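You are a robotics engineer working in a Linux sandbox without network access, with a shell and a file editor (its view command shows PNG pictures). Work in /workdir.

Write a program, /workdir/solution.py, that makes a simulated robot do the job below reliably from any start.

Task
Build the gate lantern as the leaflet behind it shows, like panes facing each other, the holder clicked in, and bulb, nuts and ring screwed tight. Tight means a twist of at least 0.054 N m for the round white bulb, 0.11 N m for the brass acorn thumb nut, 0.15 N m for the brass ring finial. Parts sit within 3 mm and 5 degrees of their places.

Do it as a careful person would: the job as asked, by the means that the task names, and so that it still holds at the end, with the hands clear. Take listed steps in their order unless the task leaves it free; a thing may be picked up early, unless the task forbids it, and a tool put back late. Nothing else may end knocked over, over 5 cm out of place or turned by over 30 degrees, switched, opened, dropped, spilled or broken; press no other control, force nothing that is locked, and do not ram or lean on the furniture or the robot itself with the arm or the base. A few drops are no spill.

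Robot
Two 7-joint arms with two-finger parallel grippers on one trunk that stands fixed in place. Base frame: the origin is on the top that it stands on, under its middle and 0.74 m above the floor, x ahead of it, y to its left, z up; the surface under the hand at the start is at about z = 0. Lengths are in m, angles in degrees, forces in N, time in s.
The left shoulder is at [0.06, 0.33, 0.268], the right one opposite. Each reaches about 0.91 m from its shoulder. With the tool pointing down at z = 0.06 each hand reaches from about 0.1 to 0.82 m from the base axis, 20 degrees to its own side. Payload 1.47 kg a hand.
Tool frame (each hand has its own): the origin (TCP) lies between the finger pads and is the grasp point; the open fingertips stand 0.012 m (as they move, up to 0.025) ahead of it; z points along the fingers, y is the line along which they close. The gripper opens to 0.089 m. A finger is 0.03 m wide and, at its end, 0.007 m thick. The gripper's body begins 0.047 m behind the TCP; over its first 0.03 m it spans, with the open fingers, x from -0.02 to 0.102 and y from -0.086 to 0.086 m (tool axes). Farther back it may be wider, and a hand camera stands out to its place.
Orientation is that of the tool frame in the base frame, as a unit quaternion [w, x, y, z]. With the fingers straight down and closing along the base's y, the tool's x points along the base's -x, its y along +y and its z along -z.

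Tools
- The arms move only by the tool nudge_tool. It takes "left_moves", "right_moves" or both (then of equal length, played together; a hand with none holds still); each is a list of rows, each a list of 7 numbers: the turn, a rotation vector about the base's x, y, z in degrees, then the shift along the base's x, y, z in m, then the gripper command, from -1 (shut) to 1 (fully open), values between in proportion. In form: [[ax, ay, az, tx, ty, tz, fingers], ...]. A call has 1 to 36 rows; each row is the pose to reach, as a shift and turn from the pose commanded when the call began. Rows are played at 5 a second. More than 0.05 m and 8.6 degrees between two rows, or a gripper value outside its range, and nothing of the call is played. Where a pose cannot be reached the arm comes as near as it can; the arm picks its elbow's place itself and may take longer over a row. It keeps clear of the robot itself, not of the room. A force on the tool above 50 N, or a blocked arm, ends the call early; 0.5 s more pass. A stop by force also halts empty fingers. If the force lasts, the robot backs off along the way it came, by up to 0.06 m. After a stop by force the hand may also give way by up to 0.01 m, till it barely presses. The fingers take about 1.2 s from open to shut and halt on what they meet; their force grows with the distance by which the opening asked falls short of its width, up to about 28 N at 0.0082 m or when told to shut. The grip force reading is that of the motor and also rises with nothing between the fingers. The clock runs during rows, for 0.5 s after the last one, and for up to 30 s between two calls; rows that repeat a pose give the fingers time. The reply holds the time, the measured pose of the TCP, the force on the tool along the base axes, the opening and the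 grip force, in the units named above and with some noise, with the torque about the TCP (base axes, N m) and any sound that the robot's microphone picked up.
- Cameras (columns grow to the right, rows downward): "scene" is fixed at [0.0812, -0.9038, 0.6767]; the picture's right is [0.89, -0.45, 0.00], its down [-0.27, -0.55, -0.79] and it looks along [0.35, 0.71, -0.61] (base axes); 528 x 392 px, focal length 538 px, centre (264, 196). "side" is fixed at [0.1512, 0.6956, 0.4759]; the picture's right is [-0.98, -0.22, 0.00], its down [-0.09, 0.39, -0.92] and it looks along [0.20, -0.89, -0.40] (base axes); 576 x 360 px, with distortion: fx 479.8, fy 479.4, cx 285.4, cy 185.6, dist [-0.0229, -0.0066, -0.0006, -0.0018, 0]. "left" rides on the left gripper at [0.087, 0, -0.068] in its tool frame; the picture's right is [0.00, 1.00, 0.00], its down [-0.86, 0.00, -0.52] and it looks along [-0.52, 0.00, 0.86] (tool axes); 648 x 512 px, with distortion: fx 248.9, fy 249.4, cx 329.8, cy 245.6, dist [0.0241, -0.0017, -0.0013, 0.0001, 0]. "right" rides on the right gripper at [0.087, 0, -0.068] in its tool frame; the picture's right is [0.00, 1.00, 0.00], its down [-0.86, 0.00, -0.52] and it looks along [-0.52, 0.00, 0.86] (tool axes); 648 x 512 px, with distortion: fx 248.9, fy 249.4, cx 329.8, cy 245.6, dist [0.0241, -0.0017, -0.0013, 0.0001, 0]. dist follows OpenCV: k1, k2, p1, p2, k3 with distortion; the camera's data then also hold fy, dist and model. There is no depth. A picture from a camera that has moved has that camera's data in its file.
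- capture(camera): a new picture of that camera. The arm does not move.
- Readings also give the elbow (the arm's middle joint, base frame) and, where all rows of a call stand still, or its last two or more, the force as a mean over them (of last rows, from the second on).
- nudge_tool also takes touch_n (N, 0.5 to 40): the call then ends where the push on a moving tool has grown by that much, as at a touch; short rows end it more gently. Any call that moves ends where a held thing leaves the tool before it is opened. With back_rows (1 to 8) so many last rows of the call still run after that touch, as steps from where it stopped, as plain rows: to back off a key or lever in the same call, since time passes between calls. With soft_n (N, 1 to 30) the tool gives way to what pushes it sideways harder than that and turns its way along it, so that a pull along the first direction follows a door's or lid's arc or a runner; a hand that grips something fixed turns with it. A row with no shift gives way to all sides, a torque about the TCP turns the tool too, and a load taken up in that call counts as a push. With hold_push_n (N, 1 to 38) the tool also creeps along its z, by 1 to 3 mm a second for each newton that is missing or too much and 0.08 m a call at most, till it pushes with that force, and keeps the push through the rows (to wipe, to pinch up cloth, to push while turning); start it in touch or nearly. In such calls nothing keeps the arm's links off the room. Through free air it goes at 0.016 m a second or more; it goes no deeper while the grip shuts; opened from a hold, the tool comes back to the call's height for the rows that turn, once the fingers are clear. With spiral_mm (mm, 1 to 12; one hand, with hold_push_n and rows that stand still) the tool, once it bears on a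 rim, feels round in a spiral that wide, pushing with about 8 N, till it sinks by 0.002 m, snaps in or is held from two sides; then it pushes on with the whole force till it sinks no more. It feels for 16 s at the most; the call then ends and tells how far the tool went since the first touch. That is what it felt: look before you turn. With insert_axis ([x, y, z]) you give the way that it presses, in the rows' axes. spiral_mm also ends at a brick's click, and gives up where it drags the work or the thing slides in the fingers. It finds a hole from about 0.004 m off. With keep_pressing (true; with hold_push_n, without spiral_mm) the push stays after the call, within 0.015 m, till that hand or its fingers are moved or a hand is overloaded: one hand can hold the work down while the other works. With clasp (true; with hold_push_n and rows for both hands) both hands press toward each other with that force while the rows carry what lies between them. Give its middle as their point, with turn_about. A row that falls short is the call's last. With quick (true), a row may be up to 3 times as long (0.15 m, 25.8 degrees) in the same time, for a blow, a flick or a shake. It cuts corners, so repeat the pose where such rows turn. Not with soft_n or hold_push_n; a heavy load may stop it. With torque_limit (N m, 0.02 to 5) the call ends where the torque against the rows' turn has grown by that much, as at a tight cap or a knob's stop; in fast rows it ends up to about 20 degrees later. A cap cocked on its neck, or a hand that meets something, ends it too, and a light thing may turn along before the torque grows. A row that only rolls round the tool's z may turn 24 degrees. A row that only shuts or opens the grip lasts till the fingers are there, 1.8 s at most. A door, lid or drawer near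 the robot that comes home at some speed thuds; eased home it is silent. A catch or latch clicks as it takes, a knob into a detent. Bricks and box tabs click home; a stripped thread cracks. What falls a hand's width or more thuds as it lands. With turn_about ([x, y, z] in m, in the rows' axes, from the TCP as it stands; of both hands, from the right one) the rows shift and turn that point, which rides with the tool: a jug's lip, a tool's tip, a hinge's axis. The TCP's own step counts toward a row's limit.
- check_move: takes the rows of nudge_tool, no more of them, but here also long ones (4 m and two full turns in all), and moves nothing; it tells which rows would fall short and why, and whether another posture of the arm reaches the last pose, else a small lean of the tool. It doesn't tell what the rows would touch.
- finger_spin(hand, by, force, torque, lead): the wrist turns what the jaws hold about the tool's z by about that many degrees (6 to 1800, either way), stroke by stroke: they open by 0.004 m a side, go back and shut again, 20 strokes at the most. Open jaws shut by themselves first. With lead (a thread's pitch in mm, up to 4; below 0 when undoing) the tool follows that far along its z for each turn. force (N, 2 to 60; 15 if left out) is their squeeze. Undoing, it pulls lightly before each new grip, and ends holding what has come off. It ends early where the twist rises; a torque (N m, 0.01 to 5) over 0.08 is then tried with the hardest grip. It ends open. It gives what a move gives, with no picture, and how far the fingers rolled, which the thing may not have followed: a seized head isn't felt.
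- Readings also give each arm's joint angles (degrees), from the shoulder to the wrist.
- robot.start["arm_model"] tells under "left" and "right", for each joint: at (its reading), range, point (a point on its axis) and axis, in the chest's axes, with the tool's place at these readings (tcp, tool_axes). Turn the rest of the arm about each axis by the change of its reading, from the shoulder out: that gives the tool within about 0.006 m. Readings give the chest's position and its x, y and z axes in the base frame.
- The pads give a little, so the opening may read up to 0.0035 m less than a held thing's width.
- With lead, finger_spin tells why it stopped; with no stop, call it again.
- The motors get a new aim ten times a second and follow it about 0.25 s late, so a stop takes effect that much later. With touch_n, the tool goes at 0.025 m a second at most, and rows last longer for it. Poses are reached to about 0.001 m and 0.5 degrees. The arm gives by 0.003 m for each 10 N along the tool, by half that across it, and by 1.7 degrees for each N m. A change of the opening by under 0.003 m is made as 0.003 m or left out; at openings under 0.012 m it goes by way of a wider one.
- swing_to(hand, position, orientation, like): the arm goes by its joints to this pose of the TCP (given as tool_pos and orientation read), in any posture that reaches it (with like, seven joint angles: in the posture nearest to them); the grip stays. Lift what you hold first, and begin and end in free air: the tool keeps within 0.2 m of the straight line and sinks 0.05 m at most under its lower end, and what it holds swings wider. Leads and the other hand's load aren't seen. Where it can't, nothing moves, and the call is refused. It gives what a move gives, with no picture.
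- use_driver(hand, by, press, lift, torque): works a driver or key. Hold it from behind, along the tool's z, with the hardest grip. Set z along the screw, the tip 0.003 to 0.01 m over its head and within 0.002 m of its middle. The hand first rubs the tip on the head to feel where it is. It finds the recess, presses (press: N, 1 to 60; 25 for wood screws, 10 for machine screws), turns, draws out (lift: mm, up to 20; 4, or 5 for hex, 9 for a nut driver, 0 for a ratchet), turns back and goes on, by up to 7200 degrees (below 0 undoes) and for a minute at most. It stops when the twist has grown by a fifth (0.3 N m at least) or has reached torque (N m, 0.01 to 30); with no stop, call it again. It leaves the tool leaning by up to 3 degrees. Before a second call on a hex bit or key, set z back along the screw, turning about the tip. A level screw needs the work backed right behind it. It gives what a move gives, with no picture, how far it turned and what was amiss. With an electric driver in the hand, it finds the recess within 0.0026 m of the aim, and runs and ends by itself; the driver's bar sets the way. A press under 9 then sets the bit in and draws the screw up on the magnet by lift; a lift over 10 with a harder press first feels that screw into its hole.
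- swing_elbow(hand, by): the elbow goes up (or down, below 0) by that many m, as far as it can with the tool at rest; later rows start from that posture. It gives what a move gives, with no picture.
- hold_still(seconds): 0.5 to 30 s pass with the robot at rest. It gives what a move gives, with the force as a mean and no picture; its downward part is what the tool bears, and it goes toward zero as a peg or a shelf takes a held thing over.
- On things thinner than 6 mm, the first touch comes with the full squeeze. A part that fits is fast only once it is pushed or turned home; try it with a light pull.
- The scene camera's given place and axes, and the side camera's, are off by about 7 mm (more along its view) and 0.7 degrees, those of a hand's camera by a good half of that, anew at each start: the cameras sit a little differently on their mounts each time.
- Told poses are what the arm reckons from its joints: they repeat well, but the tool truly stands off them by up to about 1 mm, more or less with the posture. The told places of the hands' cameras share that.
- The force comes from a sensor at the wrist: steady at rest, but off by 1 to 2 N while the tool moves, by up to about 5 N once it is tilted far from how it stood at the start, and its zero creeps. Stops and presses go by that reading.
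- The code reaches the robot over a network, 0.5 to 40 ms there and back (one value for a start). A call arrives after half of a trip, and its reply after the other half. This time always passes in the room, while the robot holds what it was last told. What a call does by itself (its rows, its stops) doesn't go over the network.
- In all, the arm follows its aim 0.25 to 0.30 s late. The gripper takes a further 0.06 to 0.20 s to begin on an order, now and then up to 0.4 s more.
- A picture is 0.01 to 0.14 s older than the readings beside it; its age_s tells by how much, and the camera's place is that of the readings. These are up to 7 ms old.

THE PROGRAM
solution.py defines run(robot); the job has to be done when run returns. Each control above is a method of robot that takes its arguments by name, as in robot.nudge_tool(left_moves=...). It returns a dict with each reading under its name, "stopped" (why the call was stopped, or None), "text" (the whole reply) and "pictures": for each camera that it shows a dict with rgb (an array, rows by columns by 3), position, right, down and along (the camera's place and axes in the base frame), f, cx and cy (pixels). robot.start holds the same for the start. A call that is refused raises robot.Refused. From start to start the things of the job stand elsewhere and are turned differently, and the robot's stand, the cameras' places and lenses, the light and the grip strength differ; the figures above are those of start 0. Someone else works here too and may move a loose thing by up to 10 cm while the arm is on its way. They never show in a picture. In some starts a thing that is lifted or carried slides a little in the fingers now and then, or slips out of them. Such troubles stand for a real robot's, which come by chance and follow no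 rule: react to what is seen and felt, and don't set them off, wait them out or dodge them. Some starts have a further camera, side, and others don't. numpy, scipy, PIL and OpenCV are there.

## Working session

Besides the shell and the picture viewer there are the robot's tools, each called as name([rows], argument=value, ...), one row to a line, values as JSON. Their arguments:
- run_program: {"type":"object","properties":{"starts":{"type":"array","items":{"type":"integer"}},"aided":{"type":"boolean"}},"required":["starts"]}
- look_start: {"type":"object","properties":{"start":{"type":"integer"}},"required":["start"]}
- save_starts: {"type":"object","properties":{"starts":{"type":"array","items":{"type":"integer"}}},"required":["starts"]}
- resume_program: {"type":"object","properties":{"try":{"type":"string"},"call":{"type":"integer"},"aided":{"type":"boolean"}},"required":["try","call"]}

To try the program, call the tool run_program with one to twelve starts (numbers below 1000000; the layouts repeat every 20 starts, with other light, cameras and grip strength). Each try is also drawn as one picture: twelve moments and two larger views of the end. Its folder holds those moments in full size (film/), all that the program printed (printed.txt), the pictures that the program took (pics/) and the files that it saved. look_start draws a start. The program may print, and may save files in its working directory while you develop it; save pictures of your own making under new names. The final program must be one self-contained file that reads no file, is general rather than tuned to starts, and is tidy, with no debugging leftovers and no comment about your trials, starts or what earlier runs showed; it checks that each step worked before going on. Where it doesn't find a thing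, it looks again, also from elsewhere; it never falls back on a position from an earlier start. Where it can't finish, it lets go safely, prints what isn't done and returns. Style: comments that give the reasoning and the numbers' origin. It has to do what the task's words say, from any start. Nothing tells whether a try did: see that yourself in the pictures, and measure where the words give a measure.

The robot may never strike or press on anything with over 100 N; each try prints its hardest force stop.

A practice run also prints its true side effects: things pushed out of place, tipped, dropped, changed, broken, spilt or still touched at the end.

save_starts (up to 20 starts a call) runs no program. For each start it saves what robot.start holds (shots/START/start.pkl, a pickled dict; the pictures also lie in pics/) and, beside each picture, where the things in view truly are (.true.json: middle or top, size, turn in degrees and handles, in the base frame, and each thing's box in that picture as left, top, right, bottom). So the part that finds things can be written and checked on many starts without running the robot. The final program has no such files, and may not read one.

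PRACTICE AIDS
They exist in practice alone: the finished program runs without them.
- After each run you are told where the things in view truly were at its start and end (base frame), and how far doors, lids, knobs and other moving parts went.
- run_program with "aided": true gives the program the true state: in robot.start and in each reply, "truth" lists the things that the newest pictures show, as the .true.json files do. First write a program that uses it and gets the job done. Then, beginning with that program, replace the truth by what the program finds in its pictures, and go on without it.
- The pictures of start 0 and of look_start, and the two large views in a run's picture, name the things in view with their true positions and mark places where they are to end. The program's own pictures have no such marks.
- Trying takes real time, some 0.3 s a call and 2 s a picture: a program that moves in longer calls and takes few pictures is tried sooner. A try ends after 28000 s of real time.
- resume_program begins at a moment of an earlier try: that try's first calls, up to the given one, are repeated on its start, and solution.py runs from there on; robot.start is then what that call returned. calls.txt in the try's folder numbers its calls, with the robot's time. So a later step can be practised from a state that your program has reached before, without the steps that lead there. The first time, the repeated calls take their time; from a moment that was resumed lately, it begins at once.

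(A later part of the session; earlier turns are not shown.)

```bash
cd /workdir; ls; ls src dev runs; wc -l src/*.py dev/*.py; cat dev/build.py dev/harness.py dev/r1.py
```

```text
dev
pics
runs
shots
solution.py
src
start0
v
dev:
ba.py
base.py
build.py
cal0.pkl
cal1.pkl
dims.py
ex0.pkl
ex1.pkl
f1.py
f2.py
f3.py
f4.py
f5.py
g1.py
harness.py
lib.py
models.py
o1.txt
o2.txt
r1.py
r_survey.py
rings.pkl
sv
t1.py
t2.py
t3.py
t4.py
t5.py
t6.py
t7.py
t8.py
t9.py

runs:
002_start0
003_start0
004_start0
005_start0
006_start6
007_start0
007_start11
007_start14
007_start16
007_start17
007_start7
007_start8
007_start9
008_start9
009_start9
010_start9
011_start9

src:
10_geometry.py
20_gripper.py
30_vision.py
35_parts.py
40_finding.py
45_grips.py
50_hand.py
60_site.py
70_builder.py
  137 src/10_geometry.py
   49 src/20_gripper.py
  195 src/30_vision.py
  113 src/35_parts.py
  141 src/40_finding.py
   45 src/45_grips.py
  117 src/50_hand.py
   81 src/60_site.py
  199 src/70_builder.py
   62 dev/ba.py
   21 dev/base.py
   10 dev/build.py
   35 dev/dims.py
   34 dev/f1.py
   11 dev/f2.py
   15 dev/f3.py
    7 dev/f4.py
   11 dev/f5.py
   10 dev/g1.py
   49 dev/harness.py
   55 dev/lib.py
   37 dev/models.py
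   21 dev/r1.py
   22 dev/r_survey.py
    7 dev/t1.py
   36 dev/t2.py
   21 dev/t3.py
   15 dev/t4.py
   12 dev/t5.py
   15 dev/t6.py
    6 dev/t7.py
   37 dev/t8.py
    6 dev/t9.py
 1632 total
"""build.py [dev_run.py [state.pkl]]"""
import glob,sys,base64,zlib
src=''.join(open(f).read() for f in sorted(glob.glob('/workdir/src/*.py')))
if len(sys.argv)>1:
    src+='\n\n'+open('/workdir/dev/harness.py').read()
    if len(sys.argv)>2: src+='\nimport base64,zlib\nSTATE=pickle.loads(zlib.decompress(base64.b64decode(%r)))\n'%base64.b64encode(zlib.compress(open(sys.argv[2],'rb').read()))
    else: src+='\nSTATE=None\n'
    src+=open(sys.argv[1]).read()
open('/workdir/solution.py','w').write(src)
compile(src,'solution.py','exec')
import pickle, os, time, traceback, sys
class Proxy:
    def __init__(s,robot,n=0): s.r=robot; s.start=robot.start; s.Refused=robot.Refused; s.n=n; s.verbose=True
    def __getattr__(s,name):
        if name.startswith('__'): raise AttributeError(name)
        def f(**kw):
            s.n+=1
            rep=getattr(s.r,name)(**kw)
            if name=='capture': print(f'   [{s.n}] capture {kw["camera"]}'); return rep
            if name=='check_move': print(f'   [{s.n}] check',rep['text'][:300].replace('\n',' ')); return rep
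            h=kw.get('hand') or ('left' if 'left_moves' in kw else 'right')
            opts={k:v for k,v in kw.items() if not k.endswith('moves') and k!='hand'}
            rows=kw.get(h+'_moves'); known=('time','left_','right_','chest')
            extra=' '.join(l for l in rep['text'].split('\n') if l.strip() and not l.startswith(known) and 'joints allow' not in l)
            extra=extra.replace("the force on the tool changed by as much as was asked; the commanded pose now lies on the row's line, as far along as the tool got",'TOUCH').replace(' (left hand)','').replace(' (right hand)','')
            print(f'   [{s.n}] t={rep["time"]:.1f} {name[:5]} {h[0]} {len(rows) if rows else ""} {opts or ""} p={(np.array(rep[h+"_tool_pos"])*1000).round(1).tolist()} F={rep[h+"_wrist_force"]} Mz={rep[h+"_moment"][2]} w={rep[h+"_opening"]*1000:.1f}/{rep[h+"_grasp_force"]} {extra[:400]}')
            return rep
        return f
KINDS={k.name:k for k in list(globals().values()) if isinstance(k,Kind)}
def save_state(b,robot,tag):
    s=b.site
    st=dict(n=robot.n,hands=[dict(mount=h.mount,wood=h.wood,bias=h.bias,aim=h.aim,command=h.command,load=h.load and (h.load.kind.name,h.load.grip.__dict__,h.load.T)) for h in b.hands],
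      site=dict(board=s.board,half=s.half,fixtures=s.fixtures.astype(np.float32),plugs=np.packbits(s.plugs),shape=s.plugs.shape,T=s.lantern.T,loose=[(t.kind.name,t.T) for t in s.loose],filled=[(SEATS.index(q),T) for q,T in s.history]))
    pickle.dump(st,open(f'state_{tag}.pkl','wb')); print(f'STATE {tag} at call {robot.n}')
_fill=Site.fill
def fill(self,seat,T):
    self.history=getattr(self,'history',[])+[(seat,T)]; _fill(self,seat,T)
Site.fill=fill; Site.history=[]
def load_state(b,st):
    for h,d in zip(b.hands,st['hands']):
        h.mount,h.wood,h.bias,h.aim,h.command=d['mount'],d['wood'],d['bias'],d['aim'],d['command']; h.read(h.robot.start)
        if d['load']:
            g=Grip(np.eye(4),0.01); g.__dict__.update(d['load'][1]); h.load=Load(KINDS[d['load'][0]],g,d['load'][2])
    d=st['site']; s=b.site=Site.__new__(Site); s.board,s.half,s.fixtures=d['board'],d['half'],d['fixtures']
    s.plugs=np.unpackbits(d['plugs'])[:d['shape'][0]*d['shape'][1]].reshape(d['shape'])>0; s.survey=Survey([])
    s.lantern=Thing(BASE,d['T']); s.filled=[]; s.loose=[Thing(KINDS[k],T) for k,T in d['loose']]
    for i,T in d['filled']: s.fill(SEATS[i],T)
_look=Hand.look
def look(self):
    aim,p=self.aim,self.p; v=_look(self)
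    if 0: print('      cam-aim',((v.tool-aim)[:3,3]*1000).round(2),rotvec(v.tool[:3,:3]@aim[:3,:3].T).round(2),'bias',(self.bias*1000).round(2))
    LOOKS.append(dict(n=self.robot.n,hand=self.name,mount=self.mount,opening=self.opening,wood=self.wood,load=self.load and (self.load.kind.name,self.load.T)))
    pickle.dump(LOOKS,open('looks.pkl','wb'))
    return v
Hand.look=look; LOOKS=[]
def begin(robot):
    robot=Proxy(robot,STATE['n'] if STATE else 0); b=Builder(robot)
    if STATE: load_state(b,STATE)
    return robot,b
def get(b,kind):
    for k in range(2):
        try: return b.pick([t for t in b.site.loose if t.kind is kind][0])
        except Trouble as e: print('TROUBLE',e); b.look_again()
def run(robot):
    robot,b=begin(robot); hand=b.hands[1]; seat=SEATS[0]
    goal=raised(hand.aim,-seat.entry-0.005); place=seat.T
    def above(): print('above',((hand.p-goal[:3,3])*1000).round(1),rotvec(hand.T[:3,:3]@goal[:3,:3].T).round(2),hand.moment)
    b.lower(hand,seat,goal)
    hand.press(goal,32,lambda: 'snap' in hand.reply['text'])
    hand.press(goal,2)
    hand.play([raised(goal,hand.p[2]-goal[2,3])]*2); above()
    b.let_go(hand); hand.look(); b.site.fill(seat,place); save_state(b,robot,'holder')
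    for seat in SEATS[1:3]:
        hand=get(b,seat.kind)
        place,goal=b.line_up(hand,seat); save_state(b,robot,seat.kind.name+'_over')
        if seat.kind is REFLECTOR: b.lower(hand,seat,goal); b.let_go(hand); hand.look(); b.site.fill(seat,place)
    hand.feel((raised(goal,-0.003),0.001),touch=3); above(); hand.look()
    for k in range(4):
        hand.call('finger_spin',hand=hand.name,by=360,force=12,torque=0.07,lead=2); above()
    hand.look()
```

```bash
cd /workdir; cat src/00*.py src/10_geometry.py src/20_gripper.py src/30_vision.py
```

```text
import copy
import itertools
from functools import cached_property

import cv2
import numpy as np
from scipy import ndimage
from scipy.optimize import least_squares
from scipy.spatial.transform import Rotation

MM = 0.001
X, Y, Z = np.eye(3)


# ---------------------------------------------------------------- poses

def turn(axis, degrees):
    return Rotation.from_rotvec(np.asarray(axis, float) * degrees, degrees=True).as_matrix()


def pose(p=(0, 0, 0), R=np.eye(3)):
    T = np.eye(4)
    T[:3, :3], T[:3, 3] = R, p
    return T


def inv(T):
    return pose(-T[:3, :3].T @ T[:3, 3], T[:3, :3].T)


def apply(T, points):
    return np.asarray(points, float) @ T[:3, :3].T + T[:3, 3]


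def shifted(T, d):
    return pose(T[:3, 3] + d, T[:3, :3])


def unit(v):
    v = np.asarray(v, float)
    return v / np.maximum(np.linalg.norm(v, axis=-1, keepdims=True), 1e-12)


def rotvec(R):
    return Rotation.from_matrix(R).as_rotvec(degrees=True)


def wrap(angle, period=360):
    return (angle + period / 2) % period - period / 2


def heading(v):
    return float(np.degrees(np.arctan2(v[1], v[0])))


def angle_between(a, b):
    return float(np.degrees(np.arccos(np.clip(unit(a) @ unit(b), -1, 1))))


def swing(a, b):
    """The smallest rotation that takes direction a to direction b."""
    return turn(unit(np.cross(a, b)), angle_between(a, b))


# ---------------------------------------------------------------- shapes

class Mesh:
    """Edges (two ends and the two faces' normals) and triangles of a solid."""

    def __init__(self, ends, normals, tris, tri_normals):
        self.ends, self.normals, self.tris, self.tri_normals = ends, normals, tris, tri_normals
        # Faces that meet at over 35 degrees show a line even where both are in view.
        self.crease = (normals[:, 0] * normals[:, 1]).sum(1) < np.cos(np.radians(35))

    def __add__(self, other):
        return Mesh(*(np.concatenate(pair) for pair in zip(self.arrays(), other.arrays())))

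    def arrays(self):
        return self.ends, self.normals, self.tris, self.tri_normals

    def at(self, T):
        R = T[:3, :3]
        return Mesh(apply(T, self.ends), self.normals @ R.T, apply(T, self.tris), self.tri_normals @ R.T)

    def skin(self, spacing=2.5 * MM):
        """Points all over the faces, one in each cube of that size."""
        clouds = []
        for tri in self.tris:
            n = int(np.linalg.norm(tri - tri[[1, 2, 0]], axis=1).max() / spacing) + 1
            u, v = np.triu_indices(n + 1)
            clouds.append(np.c_[u, v - u, n - v] / n @ tri)
        points = np.concatenate([self.tris.reshape(-1, 3)] + clouds)
        return points[np.unique((points / spacing).round(), axis=0, return_index=True)[1]]


def loft(rings):
    """A skin over closed rings of points (mm), anticlockwise, listed from below round the outside."""
    p = np.asarray(rings, float) * MM
    q = np.roll(p, -1, axis=1)
    normal = unit(np.cross(q[1:] - p[:-1], p[1:] - q[:-1]))
    for band in normal:
        if np.all(np.abs(band[:, 2]) > 0.9999):     # a flat cap, also over a grooved outline
            band[:] = Z * np.sign(band[:, 2].sum())
    ends = np.concatenate([np.stack([p[1:-1], q[1:-1]], 2), np.stack([q[:-1], q[1:]], 2)]).reshape(-1, 2, 3)
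    sides = np.concatenate([np.stack([normal[:-1], normal[1:]], 2),
                            np.stack([normal, np.roll(normal, -1, axis=1)], 2)]).reshape(-1, 2, 3)
    tris = np.concatenate([np.stack([p[:-1], q[:-1], q[1:]], 2), np.stack([p[:-1], q[1:], p[1:]], 2)]).reshape(-1, 3, 3)
    real = np.linalg.norm(ends[:, 0] - ends[:, 1], axis=1) > 1e-7
    solid = np.linalg.norm(np.cross(tris[:, 1] - tris[:, 0], tris[:, 2] - tris[:, 0]), axis=1) > 1e-12
    return Mesh(ends[real], sides[real], tris[solid], np.tile(normal.reshape(-1, 3), (2, 1))[solid])


def lathe(profile, sides=32):
    """A solid from its (radius, height) outline in mm; with few sides the radius is that of the flats."""
    a = (np.arange(sides) + 0.5) * 2 * np.pi / sides
    k = 1 / np.cos(np.pi / sides) if sides <= 8 else 1 / np.cos(np.pi / sides) ** 0.5
    return loft([np.c_[k * r * np.cos(a), k * r * np.sin(a), np.full(sides, z)] for r, z in profile])


def prism(outline, z0, z1):
    o = np.asarray(outline, float)
    mid = o * 0 + o.mean(0)
    return loft([np.c_[xy, np.full(len(o), z)] for xy, z in ((mid, z0), (o, z0), (o, z1), (mid, z1))])


def box(x0, x1, y0, y1, z0, z1):
    return prism([(x0, y0), (x1, y0), (x1, y1), (x0, y1)], z0, z1)


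def bore(radius, z):
    """The mouth of a hole in a level face."""
    return lathe([(radius + 0.01, z), (radius, z), (radius, z - 0.01)], 20)


def fourfold(mesh):
    copies = [mesh.at(pose(R=turn(Z, a))) for a in (0, 90, 180, 270)]
    return sum(copies[1:], copies[0])


# ---------------------------------------------------------------- the gripper's shape

WIDEST = 88.8 * MM
CAMERA_SEAT = pose([0.087, 0, -0.068], np.array([[0, 1, 0], [-0.8549, 0, -0.5188], [-0.5188, 0, 0.8549]]).T)


def fingertip(opening):
    """How far the fingertips stand ahead of the TCP: 12 mm when open, up to 25 mm on their 55 mm links."""
    return -0.030 + np.sqrt(0.055 ** 2 - (0.0355 - (WIDEST - opening) / 2) ** 2)


def gripper_boxes(opening):
    """Boxes (mm, tool frame) round pads, finger backs, knuckles, body and camera, measured on side views."""
    y, t = opening / MM / 2, fingertip(opening) / MM
    finger = [(-15, 15, y, y + 7, t - 42, t), (-9, 9, y, y + 13, t - 42, t - 9),
              (-16, 16, y + 1, y + 28, t - 56, t - 42), (-16, 16, y + 1, y + 49, t - 95, t - 56)]
    mirrored = [(x0, x1, -y1, -y0, z0, z1) for x0, x1, y0, y1, z0, z1 in finger]
    return finger + mirrored + [(-22, 22, -53, 53, -80, -47), (-38, 38, -53, 53, -190, -80),
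                                (-56, -33, -14, 14, -120, -83), (70, 108, -12, 12, -102, -58)]


def gripper_mesh(opening):
    boxes = [box(*b) for b in gripper_boxes(opening)]
    return sum(boxes[1:], boxes[0])


def gripper_points(opening):
    """Points on the gripper's boxes, about 5 mm apart."""
    clouds = []
    for b in gripper_boxes(opening):
        axes = [np.linspace(lo, hi, int((hi - lo) / 5) + 2) for lo, hi in zip(b[::2], b[1::2])]
        grid = np.stack(np.meshgrid(*axes, indexing='ij'), -1)
        skin = np.ones(grid.shape[:3], bool)
        skin[1:-1, 1:-1, 1:-1] = False
        clouds.append(grid[skin])
    return np.concatenate(clouds) * MM


def down(facing):
    """The tool pointing straight down, its camera on the side that this heading names."""
    return turn(Z, facing) @ np.diag([1.0, -1.0, -1.0])


def lean_and_facing(R):
    """A tool's orientation as down(facing) followed by a lean (rotation vector)."""
    lean = swing(-Z, R[:, 2])
    return rotvec(lean), heading(lean.T @ R[:, 0])


# ---------------------------------------------------------------- pictures

def ramp(value, start, end):
    return np.clip((value - start) / (end - start), 0, 1)


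def sample(image, uv):
    """Values of an image at pixel positions of any shape; zero outside."""
    flat = np.asarray(uv, np.float32).reshape(-1, 2)
    padded = np.resize(flat, (len(flat) // 1024 + 1, 1024, 2))      # OpenCV takes no long single row
    values = cv2.remap(image, padded, None, cv2.INTER_LINEAR).reshape(-1, *image.shape[2:])
    return values[:len(flat)].reshape(*np.shape(uv)[:-1], *image.shape[2:])


class View:
    """A hand camera's picture, with the camera's pose: the told one times the error of its mount."""

    def __init__(self, picture, mount, opening):
        axes = np.array([picture['right'], picture['down'], picture['along']], float).T
        self.told = pose(picture['position'], Rotation.from_matrix(axes).as_matrix())
        self.tool = self.told @ inv(CAMERA_SEAT)
        self.focal = np.array([picture['f'], picture.get('fy', picture['f'])], float)
        self.centre = np.array([picture['cx'], picture['cy']], float) - 0.5     # told from the first pixel's corner
        self.dist = np.asarray(picture.get('dist', np.zeros(5)), float)
        self.smooth = cv2.GaussianBlur(np.asarray(picture['rgb'], np.float32), (0, 0), 0.6)
        self.opening, self.wood = opening, None
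        self.remount(mount)

    def remount(self, mount):
        self.T = self.told @ mount
        self.free = self.beside_gripper(margin=9 if np.array_equal(mount, np.eye(4)) else 2)

    @property
    def eye(self):
        return self.T[:3, 3]

    def beside_gripper(self, margin):
        """The pixels that the own fingers and the gripper's body (the lowest sixth) leave free."""
        covered = np.zeros(self.smooth.shape[:2], np.uint8)
        for b in gripper_boxes(self.opening)[:8]:
            corners = np.array(list(itertools.product(b[:2], b[2:4], b[4:]))) * MM
            cv2.fillConvexPoly(covered, cv2.convexHull(self.project(apply(self.tool, corners)).round().astype(int)), 1)
        covered[len(covered) * 5 // 6:] = 1
        return cv2.dilate(covered, np.ones((2 * margin + 1,) * 2)) == 0

    def project(self, points):
        """Pixel columns and rows; points behind the camera or far aside land outside the picture."""
        c = apply(inv(self.T), points)
        depth = np.maximum(c[..., 2], 1e-6)
        x, y = np.clip(c[..., 0] / depth, -2, 2), np.clip(c[..., 1] / depth, -2, 2)
        k1, k2, p1, p2, k3 = self.dist
        r2 = x * x + y * y
        k = 1 + r2 * (k1 + r2 * (k2 + r2 * k3))
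        bent = np.stack([x * k + 2 * p1 * x * y + p2 * (r2 + 2 * x * x),
                         y * k + p1 * (r2 + 2 * y * y) + 2 * p2 * x * y], -1)
        return bent * self.focal + self.centre

    def inside(self, uv):
        return np.all((uv > 3) & (uv < np.array(self.free.shape[::-1]) - 4), axis=-1)

    def sees(self, points):
        uv = self.project(points)
        return self.inside(uv) & (sample(self.free.view(np.uint8), uv) > 0)

    def hidden(self, points, mesh, slack=0.7 * MM):
        """Which points lie behind a face of the mesh."""
        towards = ((self.eye - mesh.tris[:, 0]) * mesh.tri_normals).sum(1) > 0
        tris = (mesh.tris[towards] - self.eye).astype(np.float32)
        ray = (points - self.eye).astype(np.float32)
        if not len(tris) or not len(ray):
            return np.zeros(len(ray), bool)
        # The ray's weights on the three corners: all positive inside, summing to over 1 behind.
        duals = np.cross(tris[:, [1, 2, 0]], tris[:, [2, 0, 1]])
        volume = (duals[:, 0] * tris[:, 0]).sum(1)
        duals /= np.where(np.abs(volume) < 1e-14, 1e-14, volume)[:, None, None]
        a, b, c = (ray @ duals[:, i].T for i in range(3))
        limit = 1 + slack / np.linalg.norm(ray, axis=1, keepdims=True)
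        return ((a > 0) & (b > 0) & (c > 0) & (a + b + c > limit)).any(1)

    def outline(self, mesh, blockers=(), held=False, spacing=2.5):
        """Points on the mesh's visible lines, some pixels apart, and the lines' directions.
        A held thing may lie in front of the fingers, so there these count as one more blocker."""
        a, b = mesh.ends[:, 0], mesh.ends[:, 1]
        facing = np.einsum('ijk,ik->ij', mesh.normals, self.eye - (a + b) / 2) > 0
        drawn = np.flatnonzero((facing[:, 0] != facing[:, 1]) | (facing[:, 0] & mesh.crease))
        length = np.minimum(np.linalg.norm(self.project(a[drawn]) - self.project(b[drawn]), axis=1), 600) / spacing
        ends = np.cumsum(length)
        marks = np.arange(0.5, ends[-1], 1.0) if len(ends) else np.zeros(0)
        k = np.searchsorted(ends, marks)
        edge, t = drawn[k], 1 - (ends[k] - marks) / length[k]
        points = a[edge] + t[:, None] * (b - a)[edge]
        keep = self.inside(self.project(points)) if held else self.sees(points)
        for solid in (mesh, *blockers, *([gripper_mesh(self.opening).at(self.tool)] if held else [])):
            keep[keep] = ~self.hidden(points[keep], solid)
        return points[keep], unit(b - a)[edge[keep]]

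    def across(self, points, directions):
        """Pixels of the points, their lines' normals in the picture, and the pixels gained per metre of shift."""
        uv = self.project(points)
        normal = unit(self.project(points + 1e-4 * directions) - uv)[:, ::-1] * [1, -1]
        return uv, normal, np.stack([(self.project(points + 1e-4 * e) - uv) / 1e-4 for e in (X, Y, Z)], 1)

    def edges_near(self, uv, normal, reach):
        """For each point the offset (pixels along its normal) and strength of the best colour step within reach."""
        s = np.arange(-reach - 1.5, reach + 1.51, 0.5)
        line = uv[:, None] + s[None, :, None] * normal[:, None]
        tangent = (normal[:, ::-1] * [1, -1])[:, None]
        profile = sum(cv2.remap(self.smooth, (line + k * tangent).astype(np.float32), None, cv2.INTER_CUBIC,
                                borderMode=cv2.BORDER_REPLICATE) for k in (-1, 0, 1)) / 3
        step = np.linalg.norm(profile[:, 2:] - profile[:, :-2], axis=2)
        before, here, after = step[:, :-2], step[:, 1:-1], step[:, 2:]
        s = s[2:-2]
        merit = np.where((here >= before) & (here > after), np.sqrt(here) * np.exp(-0.7 * (s / reach) ** 2), 0)
        i = (np.arange(len(uv)), merit.argmax(1))
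        bend = np.minimum(before[i] - 2 * here[i] + after[i], -1e-6)
        offset = s[i[1]] + np.clip(0.25 * (before[i] - after[i]) / bend, -0.25, 0.25)
        return offset, np.where(merit[i] > 0, here[i], 0)

    @cached_property
    def grain(self):
        """The way that lines run at each pixel, as the cosine and sine of twice their normal's angle; short
        where the contrast is low. Clutter averages out to nothing in it."""
        gx, gy = (cv2.Sobel(self.smooth, cv2.CV_32F, *d) / 8 for d in ((1, 0), (0, 1)))
        xx, yy, xy = (cv2.GaussianBlur(product.sum(2), (0, 0), 0.8) for product in (gx * gx, gy * gy, gx * gy))
        return np.dstack([xx - yy, 2 * xy]) / (xx + yy + 7.0 ** 2)[..., None]

    def agreement(self, uv, normal):
        twice = np.stack([normal[:, 0] ** 2 - normal[:, 1] ** 2, 2 * normal[:, 0] * normal[:, 1]], 1)
        return (sample(self.grain, uv) * twice).sum(-1)

    def colour(self, name):
        """How well each pixel fits a material. The tints are logarithms of ratios to the board's wood, which
        takes out the light and the camera's cast; the limits lie between the materials' measured clusters."""
        red, light, blue = np.moveaxis(np.log(self.smooth / self.wood + 0.03), 2, 0)
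        red, blue = red - light, blue - light
        grey = ramp(blue, 0.05, 0.13) * ramp(red + blue, -0.05, 0.02)
        return {'grey': lambda: grey * ramp(light, -0.4, -0.1),
                'white': lambda: grey * ramp(light, -0.1, 0.25),
                'black': lambda: np.maximum(grey * ramp(light, 0, -0.3), ramp(light, -0.8, -1.2) * ramp(red, 0.1, 0)),
                'copper': lambda: ramp(red, 0.12, 0.25) * ramp(blue + 1.3 * red, -0.05, 0.1),
                'brown': lambda: ramp(red, 0.03, 0.09) * ramp(red, 0.3, 0.2) * ramp(blue, -0.3, -0.2),
                'amber': lambda: ramp(blue, -0.1, -0.3) * ramp(blue + 1.3 * red, 0.05, -0.1) * ramp(red, 0, 0.1),
                'brass': lambda: ramp(blue, -0.06, -0.25) * ramp(blue + 1.3 * red, 0, -0.15) * ramp(red, -0.2, -0.1),
                'wood': lambda: ramp(np.hypot(red, blue), 0.12, 0.06),
                'vivid': lambda: ramp(np.maximum(np.abs(red), blue), 0.4, 0.55)}[name]().astype(np.float32)


# ---------------------------------------------------------------- fitting a shape to pictures

def moved(T, step, pivot):
    """T after a step (mm and degrees, along the pivot's axes) about the pivot."""
    return pivot @ pose(step[:3] * MM, turn(step[3:], 1)) @ inv(pivot) @ T


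def fit(mesh, T, views, pivot, spread, blockers=(), held_in=None, reaches=(4, 3, 2, 1.5, 1.5)):
    """The pose near T at which the mesh's lines lie on the pictures' edges.
    spread tells how far off T may be, in mm and degrees along the pivot's axes."""
    total, prior = np.zeros(6), np.asarray(spread, float) ** -2
    for reach in reaches:
        A, b = np.diag(prior), -prior * total
        for view in views:
            points, directions = view.outline(mesh.at(T), blockers, view is held_in)
            if len(points) < 5:
                continue
            uv, normal, rate = view.across(points, directions)
            offset, strength = view.edges_near(uv, normal, reach)
            rate = np.einsum('nij,nj->ni', rate, normal) @ pivot[:3, :3]
            J = np.c_[rate * MM, np.radians(np.cross(apply(inv(pivot), points), rate))]
            # Faint and far-off edges count for little; neighbouring points share their errors, hence 0.6 pixels.
            weight = (ramp(strength, 3, 28) / (1 + (4 * offset / reach) ** 2) / 0.6) ** 2
            A += J.T @ (J * weight[:, None])
            b += J.T @ (weight * offset)
        step = np.linalg.solve(A, b)
        T, total = moved(T, step, pivot), total + step
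    return T


def likeness(mesh, T, views, shifts=np.zeros((1, 3)), blockers=(), held_in=None):
    """How well the mesh's lines run along the pictures' own, from 0 (clutter) to 1, for each shift of T."""
    total, count = np.zeros(len(shifts)), 0
    for view in views:
        points, directions = view.outline(mesh.at(T), blockers, view is held_in)
        if len(points):
            uv, normal, rate = view.across(points, directions)
            total += view.agreement(uv + np.einsum('si,nij->snj', shifts, rate), normal).sum(1)
            count += len(points)
    return total / max(count, 25)


def patch(half, step):
    """Level shifts on a square grid."""
    s = np.arange(-half, half + step / 2, step)
    return np.array([(x, y, 0) for x in s for y in s]) * MMcat: 'src/00*.py': No such file or directory
```

```bash
cd /workdir; cat src/35_parts.py src/40_finding.py src/45_grips.py
```

```text
# ---------------------------------------------------------------- the kit
# Sizes in mm, from outlines fitted to close pictures. A part's origin is the middle of its foot, z its way up.

BOARD = 12 * MM         # the parts lie on a board this thick, on the top that the robot stands on
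ROD = 46                # the four rods stand this far from the middle along both axes
DECK = 18               # the base's upper face
ROD_TOP = 128


def circle(radius, z, n=12):
    a = np.arange(n) * 2 * np.pi / n
    return np.c_[radius * np.cos(a), radius * np.sin(a), np.full(n, z)]


def square(half, z):
    return np.array([turn(Z, a) @ (half, s * half, z) for a in (0, 90, 180, 270) for s in (-1, -0.5, 0, 0.5)])


def arc(r, z, radius, degrees):
    return [(r + radius * np.cos(a), z + radius * np.sin(a)) for a in np.radians(degrees)]


class Kind:
    """A sort of thing. spots are points on or in it that show its colour; period is the turn about z after which
    it looks the same (0 if round); rests are the ways it can lie: (tilt about its y, height of its support)."""

    def __init__(self, name, mesh, colour, spots, period=0, rests=((0, 0),)):
        self.name, self.mesh, self.colour, self.period, self.rests = name, mesh, colour, period, rests
        self.spots = np.concatenate(spots) * MM
        self.skin = mesh.skin()
        self.height = self.skin[:, 2].max()
        self.middle = Z * self.height / 2
        self.radius = np.linalg.norm(self.skin[:, :2], axis=1).max()

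    def joined(self, other, T):
        both = copy.copy(self)
        both.mesh, both.skin = self.mesh + other.mesh.at(T), np.concatenate([self.skin, apply(T, other.skin)])
        return both

    def yaws_to_try(self, upright):
        """Turns round a first guess, in steps that move the farthest corner by about 2 mm."""
        if upright and not self.period:
            return (0,)
        step = np.degrees(2 * MM / (self.radius if upright else max(self.radius, self.height / 2)))
        return step * (np.arange(-5, 5) if self.radius < 15 * MM else np.arange(-3, 4))

    def resting(self, tilt, support, yaw=0.0, xy=(0, 0)):
        R = turn(Z, yaw) @ turn(Y, tilt)
        return pose([*(xy - (R @ self.middle)[:2]), BOARD + support * MM - (self.skin @ R[2]).min()], R)


def post_outline():
    side = np.array([(9, -9), (9, -2.1), (5.6, -2.1), (5.6, 2.1), (9, 2.1)])
    return np.concatenate([side @ turn(Z, a)[:2, :2].T for a in (0, 90, 180, 270)])


CORNER = pose([ROD * MM, ROD * MM, 0])
LOOP = pose([0, 0, 27.3 * MM], turn(Y, 90))       # the finial's loop stands in its y-z plane

BASE = Kind('base', lathe([(0, 0), (65.5, 0), (65.5, 9), (59.5, 9), (59.5, DECK), (0, DECK)], 4)
            + fourfold(lathe([(2.4, DECK), (2.4, ROD_TOP - 1), (1.7, ROD_TOP), (0, ROD_TOP)], 12).at(CORNER))
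            + lathe([(4.3, DECK), (4.3, 31), (3.5, 32), (0, 32)], 16),
            'black', [square(57, 18), square(28, 18), square(14, 18)], 90)
HOLDER = Kind('lamp holder', lathe([(0, 14), (4.5, 14), (4.5, 0), (13, 0), (13, 44.5), (7, 44.5), (7, 28), (0, 28)]),
              'white', [circle(10, 44), circle(9, 30, 6), circle(9, 15, 6), circle(9, 2, 6)], rests=((0, 0), (90, 0)))
REFLECTOR = Kind('reflector', lathe([(13.5, 30), (27.3, 0), (29.3, 0), (17, 30), (17, 40), (13.5, 40), (13.5, 30)]),
                 'grey', [circle(15.2, 40, 20)])
BULB = Kind('bulb', lathe([(0, 0), (3, 0), (6.5, 3), (6.5, 15), (8.5, 20.4), (12.9, 32.4)]
                          + arc(0, 53.5, 20.5, range(-30, 91, 15))),
            'white', [circle(16, 54), circle(8, 38, 6), circle(8, 68, 6)], rests=((0, 0), (73, 0)))
STAND = Kind('bulb stand', lathe([(7.5, 0), (17.8, 0), (17.8, 15), (7.5, 15), (7.5, 0)]), 'brown', [circle(13, 15)])
POST = Kind('post', prism(post_outline(), 0, 95) + bore(2.8, 95),
            'black', [circle(7, z, 4) for z in (15, 40, 65, 90)], 90)
PANE_SPOTS = [[(x, 0, z) for x in range(-36, 37, 9) for z in (45, 70, 87)]]
AMBER = Kind('amber pane', box(-39.5, 39.5, -1.5, 1.5, 0, 88), 'amber', PANE_SPOTS, 180)
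OPAL = Kind('opal pane', AMBER.mesh, 'white', PANE_SPOTS, 180)
FRAME = Kind('top frame', lathe([(34, 3), (34, 0), (59, 0), (59, 6), (34, 6), (34, 3)], 4)
             + fourfold(bore(3.55, 6).at(CORNER)),
             'black', [square(56, 6), square(37, 6)], 90, rests=((0, 16), (0, 0)))
NUT = Kind('nut', lathe([(0, 0), (8.4, 0), (8.4, 10.5), (7.3, 13.7), (4.3, 16.1), (0, 17)], 24),
           'brass', [circle(6, 3, 6), circle(6, 11, 6)])
ROOF = Kind('roof', lathe([(0, 6), (50, 6), (50, 10), (13, 37), (0, 37)], 8) + lathe([(13, 37), (13, 51), (0, 51)], 24)
            + lathe([(2.45, 51), (2.45, 68), (1.8, 69), (0, 69)], 12),
            'copper', [circle(46, 10, 16), circle(28, 25), circle(9, 45, 6)], 45)
DISC = Kind('rain disc', lathe([(3, 5), (3, 0), (24, 0), (24, 7), (3, 10), (3, 5)]),
            'black', [circle(21, 7, 16), circle(11, 7, 8)], rests=((0, 10), (0, 0)))
RING = Kind('ring finial', lathe([(0, 6), (3, 6), (3, 0), (12.9, 0), (12.9, 11), (0, 11)], 24)
            + lathe(arc(14.5, 0, 2.7, range(0, 391, 30)), 28).at(LOOP),
            'brass', [circle(10, 5, 8), apply(LOOP, circle(15, 0, 14) * MM) / MM], 180,
            rests=((0, 0), (105, 0), (105, -12), (130, -12), (150, -12)))


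class Thing:
    def __init__(self, kind, T, merit=1.0):
        self.kind, self.T, self.merit = kind, T, merit

    @property
    def mesh(self):
        return self.kind.mesh.at(self.T)

    @property
    def skin(self):
        return apply(self.T, self.kind.skin)

    @property
    def middle(self):
        return apply(self.T, self.kind.middle)

    @property
    def upright(self):
        return angle_between(self.T[:3, 2], Z) < 12


# ---------------------------------------------------------------- finding things

LIKE = 0.33     # outlines that fit reach a likeness of 0.45 to 0.8, chance matches seldom 0.3


def best_views(views, thing, n=5):
    """The nearest views that show most of the thing."""
    points = thing.skin[::25]
    showing = [view for view in views if view.sees(points).mean() > 0.6]
    return sorted(showing, key=lambda view: np.linalg.norm(view.eye - thing.middle))[:n]


def refine(thing, views, search=4, yaws=(0,), blockers=()):
    """Slide and turn the thing on its support to where it looks best, then fit its pose."""
    kind, shifts = thing.kind, patch(search, 1)
    turned = [moved(thing.T, np.array([0, 0, 0, 0, 0, yaw]), pose(thing.middle)) for yaw in yaws]
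    scores = np.array([likeness(kind.mesh, T, views, shifts, blockers) for T in turned])
    i, j = np.unravel_index(scores.argmax(), scores.shape)
    T = shifted(turned[i], shifts[j])
    # What stands is level and at its support's height; what lies may lean on an edge.
    if thing.upright:
        spread = (4, 4, 0.05, 0.01, 0.01, 6 if kind.period else 0.01)
    else:
        spread = (4, 4, 3, 10, 10, 10) if kind is RING else (4, 4, 0.3, 0.3, 0.3, 10)
    reaches = (4, 3, 2, 1.5) if thing.upright else (5, 4, 3, 3, 2, 2, 1.5)
    T = fit(kind.mesh, T, views, pose(apply(T, kind.middle)), spread, blockers, reaches=reaches)
    return Thing(kind, T, likeness(kind.mesh, T, views, blockers=blockers)[0])


class Survey:
    """Views of the work top, and for each place and height the share of them in which it has a given colour."""
    CELL = 2 * MM

    def __init__(self, views, corner=(0.1, -0.65), size=(0.55, 1.15)):
        self.views, self.corner = views, np.array(corner)
        self.grid = np.stack(np.meshgrid(*(np.arange(0, s, self.CELL) for s in size), indexing='ij'), -1) + corner
        self.layers, self.colours, self.votes = {}, {}, {}

    def layer(self, z):
        """Where each view shows the grid at this height, and its say there: near views count most."""
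        if z not in self.layers:
            coarse = np.dstack([self.grid[::4, ::4], np.full(self.grid[::4, ::4].shape[:2], z * MM)])
            self.layers[z] = [np.dstack([view.project(coarse), np.exp(-(np.linalg.norm(coarse - view.eye, axis=2)
                                                                        / 0.25) ** 2)]).astype(np.float32)
                              for view in self.views]
        spread_out = np.array([[4, 0, 0], [0, 4, 0]], float)
        return [cv2.warpAffine(layer, spread_out, self.grid.shape[1::-1]) for layer in self.layers[z]]

    def vote(self, colour, z):
        z = 3 * round(z / MM / 3)
        if colour not in self.colours:
            self.colours[colour] = [np.dstack([view.colour(colour) * view.free, view.free]) for view in self.views]
        if (colour, z) not in self.votes:
            both = sum(cv2.remap(image, layer[..., :2], None, cv2.INTER_LINEAR) * layer[..., 2:]
                       for image, layer in zip(self.colours[colour], self.layer(z)))
            self.votes[colour, z] = both[..., 0] / (both[..., 1] + 0.03)
        return self.votes[colour, z]

    def footprint(self, things):
        taken = np.zeros(self.grid.shape[:2], np.uint8)
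        for thing in things:
            cells = ((thing.skin[:, 1::-1] - self.corner[::-1]) / self.CELL).round().astype(np.int32)
            cv2.fillConvexPoly(taken, cv2.convexHull(cells), 1)
        return taken > 0

    def board(self):
        """The board's outline: the least rectangle round the wood's largest patch, with what stands on it."""
        wood = ndimage.binary_opening(self.vote('wood', BOARD) > 0.5, iterations=2)
        labels = ndimage.label(ndimage.binary_closing(wood, iterations=4))[0]
        largest = labels == np.bincount(labels[labels > 0]).argmax()
        centre, size, yaw = cv2.minAreaRect((self.grid[largest] / MM).astype(np.float32))
        if abs(wrap(yaw, 180)) > 45:
            size, yaw = size[::-1], yaw + 90
        return pose([*np.array(centre) * MM, BOARD], turn(Z, wrap(yaw, 180))), np.array(size) * MM / 2

    def guesses(self, kind, barred, n):
        """For each way of resting, the places and turns at which most of the kind's spots have its colour."""
        for tilt, support in kind.rests:
            period = 360 if tilt else kind.period
            yaws = np.arange(0, period, min(np.degrees(6 * MM / kind.radius), 15)) if period else [0]
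            scores = []
            for yaw in yaws:
                score = np.zeros(barred.shape, np.float32)
                for spot in apply(kind.resting(tilt, support, yaw), kind.spots):
                    score += np.roll(self.vote(kind.colour, spot[2]) * ~barred,
                                     -(spot[:2] / self.CELL).round().astype(int), (0, 1))
                scores.append(score / len(kind.spots))
            best, which = np.max(scores, 0) * ~barred, np.argmax(scores, 0)
            peaks = np.argwhere((best == ndimage.maximum_filter(best, 9)) & (best > max(0.15, 0.35 * best.max())))
            for cell in sorted(map(tuple, peaks), key=lambda c: -best[c])[:n]:
                yield Thing(kind, kind.resting(tilt, support, yaws[which[cell]], self.grid[cell]), best[cell])

    def find(self, kind, count=1, others=(), barred=False):
        """The best matches by colour and outline that overlap neither each other nor the other things."""
        guesses = list(self.guesses(kind, self.footprint(others) | barred, count + 7))
        rough = [likeness(kind.mesh, guess.T, best_views(self.views, guess, 3), patch(6, 1.5)).max() for guess in guesses]
        matches = []
        for i in np.argsort([-(0.2 + look) * guess.merit for look, guess in zip(rough, guesses)])[:count + 4]:
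            views = best_views(self.views, guesses[i])
            match = refine(guesses[i], views, 7, kind.yaws_to_try(guesses[i].upright))
            match.merit *= ramp(guesses[i].merit, -0.3, 0.6)
            matches.append(match)
        found = []
        for match in sorted(matches, key=lambda m: -m.merit):
            if all(np.linalg.norm((match.middle - other.middle)[:2]) > 15 * MM for other in found):
                found.append(match)
        self.matches = matches
        return [match for match in found[:count] if match.merit > LIKE]


def wood_colour(views):
    """The commonest colour of the work area in front of the robot, which the board covers."""
    area = patch(120, 8) * [1, 2, 1] + [0.35, -0.05, BOARD]
    return np.median(np.concatenate([sample(view.smooth, view.project(area[view.sees(area)])) for view in views]), 0)


def calibrate(views, base):
    """The camera mount's error, from views of the base with the wrist turned different ways: only the true
    mount puts the base in one and the same place, level and on the board, in all of them."""
    marks = np.array([(x, y, z) for x in (-ROD, ROD) for y in (-ROD, ROD) for z in (DECK, ROD_TOP)]) * MM
    seen = []
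    for view in views:
        # The mount is off by up to 12 mm, most of all along the line of sight.
        shifts = patch(12, 1.5)
        starts = [shifted(base.T, unit(base.middle - view.eye) * depth * MM) for depth in range(-12, 13, 3)]
        scores = [likeness(BASE.mesh, T, [view], shifts) for T in starts]
        fits = [fit(BASE.mesh, shifted(starts[i], shifts[scores[i].argmax()]), [view], pose(base.middle), (3, 3, 3, 1, 1, 1))
                for i in np.argsort(-np.max(scores, 1))[:3]]
        T = max(fits, key=lambda T: likeness(BASE.mesh, T, [view])[0])
        seen.append(apply(inv(view.T) @ T, marks))

    def misfit(x):
        mount = moved(np.eye(4), x[:6], np.eye(4))
        places = apply(moved(base.T, np.array([x[6], x[7], 0, 0, 0, x[8]]), base.T), marks)
        errors = [apply(view.told @ mount, points) - places for view, points in zip(views, seen)]
        return np.r_[np.ravel(errors) / MM, x[:3] / 5, x[3:6] / 0.5]      # mounts are off by some 4 mm and 0.4 degrees

    x = least_squares(misfit, np.zeros(9), loss='soft_l1').x
    return moved(np.eye(4), x[:6], np.eye(4)), np.abs(misfit(x)[:-6]).mean()


# ---------------------------------------------------------------- where to take hold

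ROOMY = 6 * MM      # more clearance than this makes no grip better


class Grip:
    """A hold on a part: the tool's pose in the part's frame, the width between the pads, and how wide they come."""

    def __init__(self, tool, width, play=10 * MM, merit=0.0):
        self.tool, self.width, self.merit = tool, width, merit
        self.opening = min(max(width + play, 14 * MM), WIDEST)      # under 12 mm the fingers go by way of wider


def clearance(tool, grip, points):
    """The least distance from the points to the room that the gripper sweeps as it comes along its z and shuts."""
    p = (apply(inv(tool), points) / MM).astype(np.float32)
    p[:, 1] = np.abs(p[:, 1])
    p = p[(p[:, 0] > -70) & (p[:, 0] < 120) & (p[:, 1] < 105) & (p[:, 2] < 38)]
    both = np.array([gripper_boxes(grip.opening), gripper_boxes(grip.width)], np.float32)
    least = 12.0
    for low, high in zip(both[..., ::2].min(0), both[..., 1::2].max(0)):
        near = p[p[:, 2] < high[2] + least]
        if high[1] > 0 and len(near):
            gap = np.maximum(np.maximum(low * [1, 1, 0] - [0, 0, 1e3] - near, near - high), 0)
            least = min(least, np.sqrt((gap * gap).sum(1).min()))
    return least * MM


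def grips_from_above(kind, tip=None):
    """Holds with the tool along the part's axis, as it is to be put in."""
    usual_tip, width, every, aside = HOLDS[kind]
    for facing in range(0, 360, every):
        R = down(facing)
        for side in {aside, -aside}:
            place = R[:, 1] * side * MM + Z * ((tip or usual_tip) * MM + fingertip(width * MM))
            for play in (12, 7):
                yield Grip(pose(place, R), width * MM, play * MM, (play - 12) * 0.3 * MM)


# The fingertips' height over the foot, the width held, the step between like holds, and their shift to the side.
HOLDS = {HOLDER: (27, 26, 15, 0), REFLECTOR: (30, 34, 15, 0), BULB: (45, 41, 15, 0), POST: (72, 18, 90, 0),
         AMBER: (68, 3, 180, 0), OPAL: (68, 3, 180, 0), FRAME: (1.2, 25, 90, 46.5), NUT: (2.5, 17, 15, 0),
         ROOF: (40, 26, 15, 0), DISC: (1.5, 48, 15, 0), RING: (22, 5.5, 180, 0)}
```

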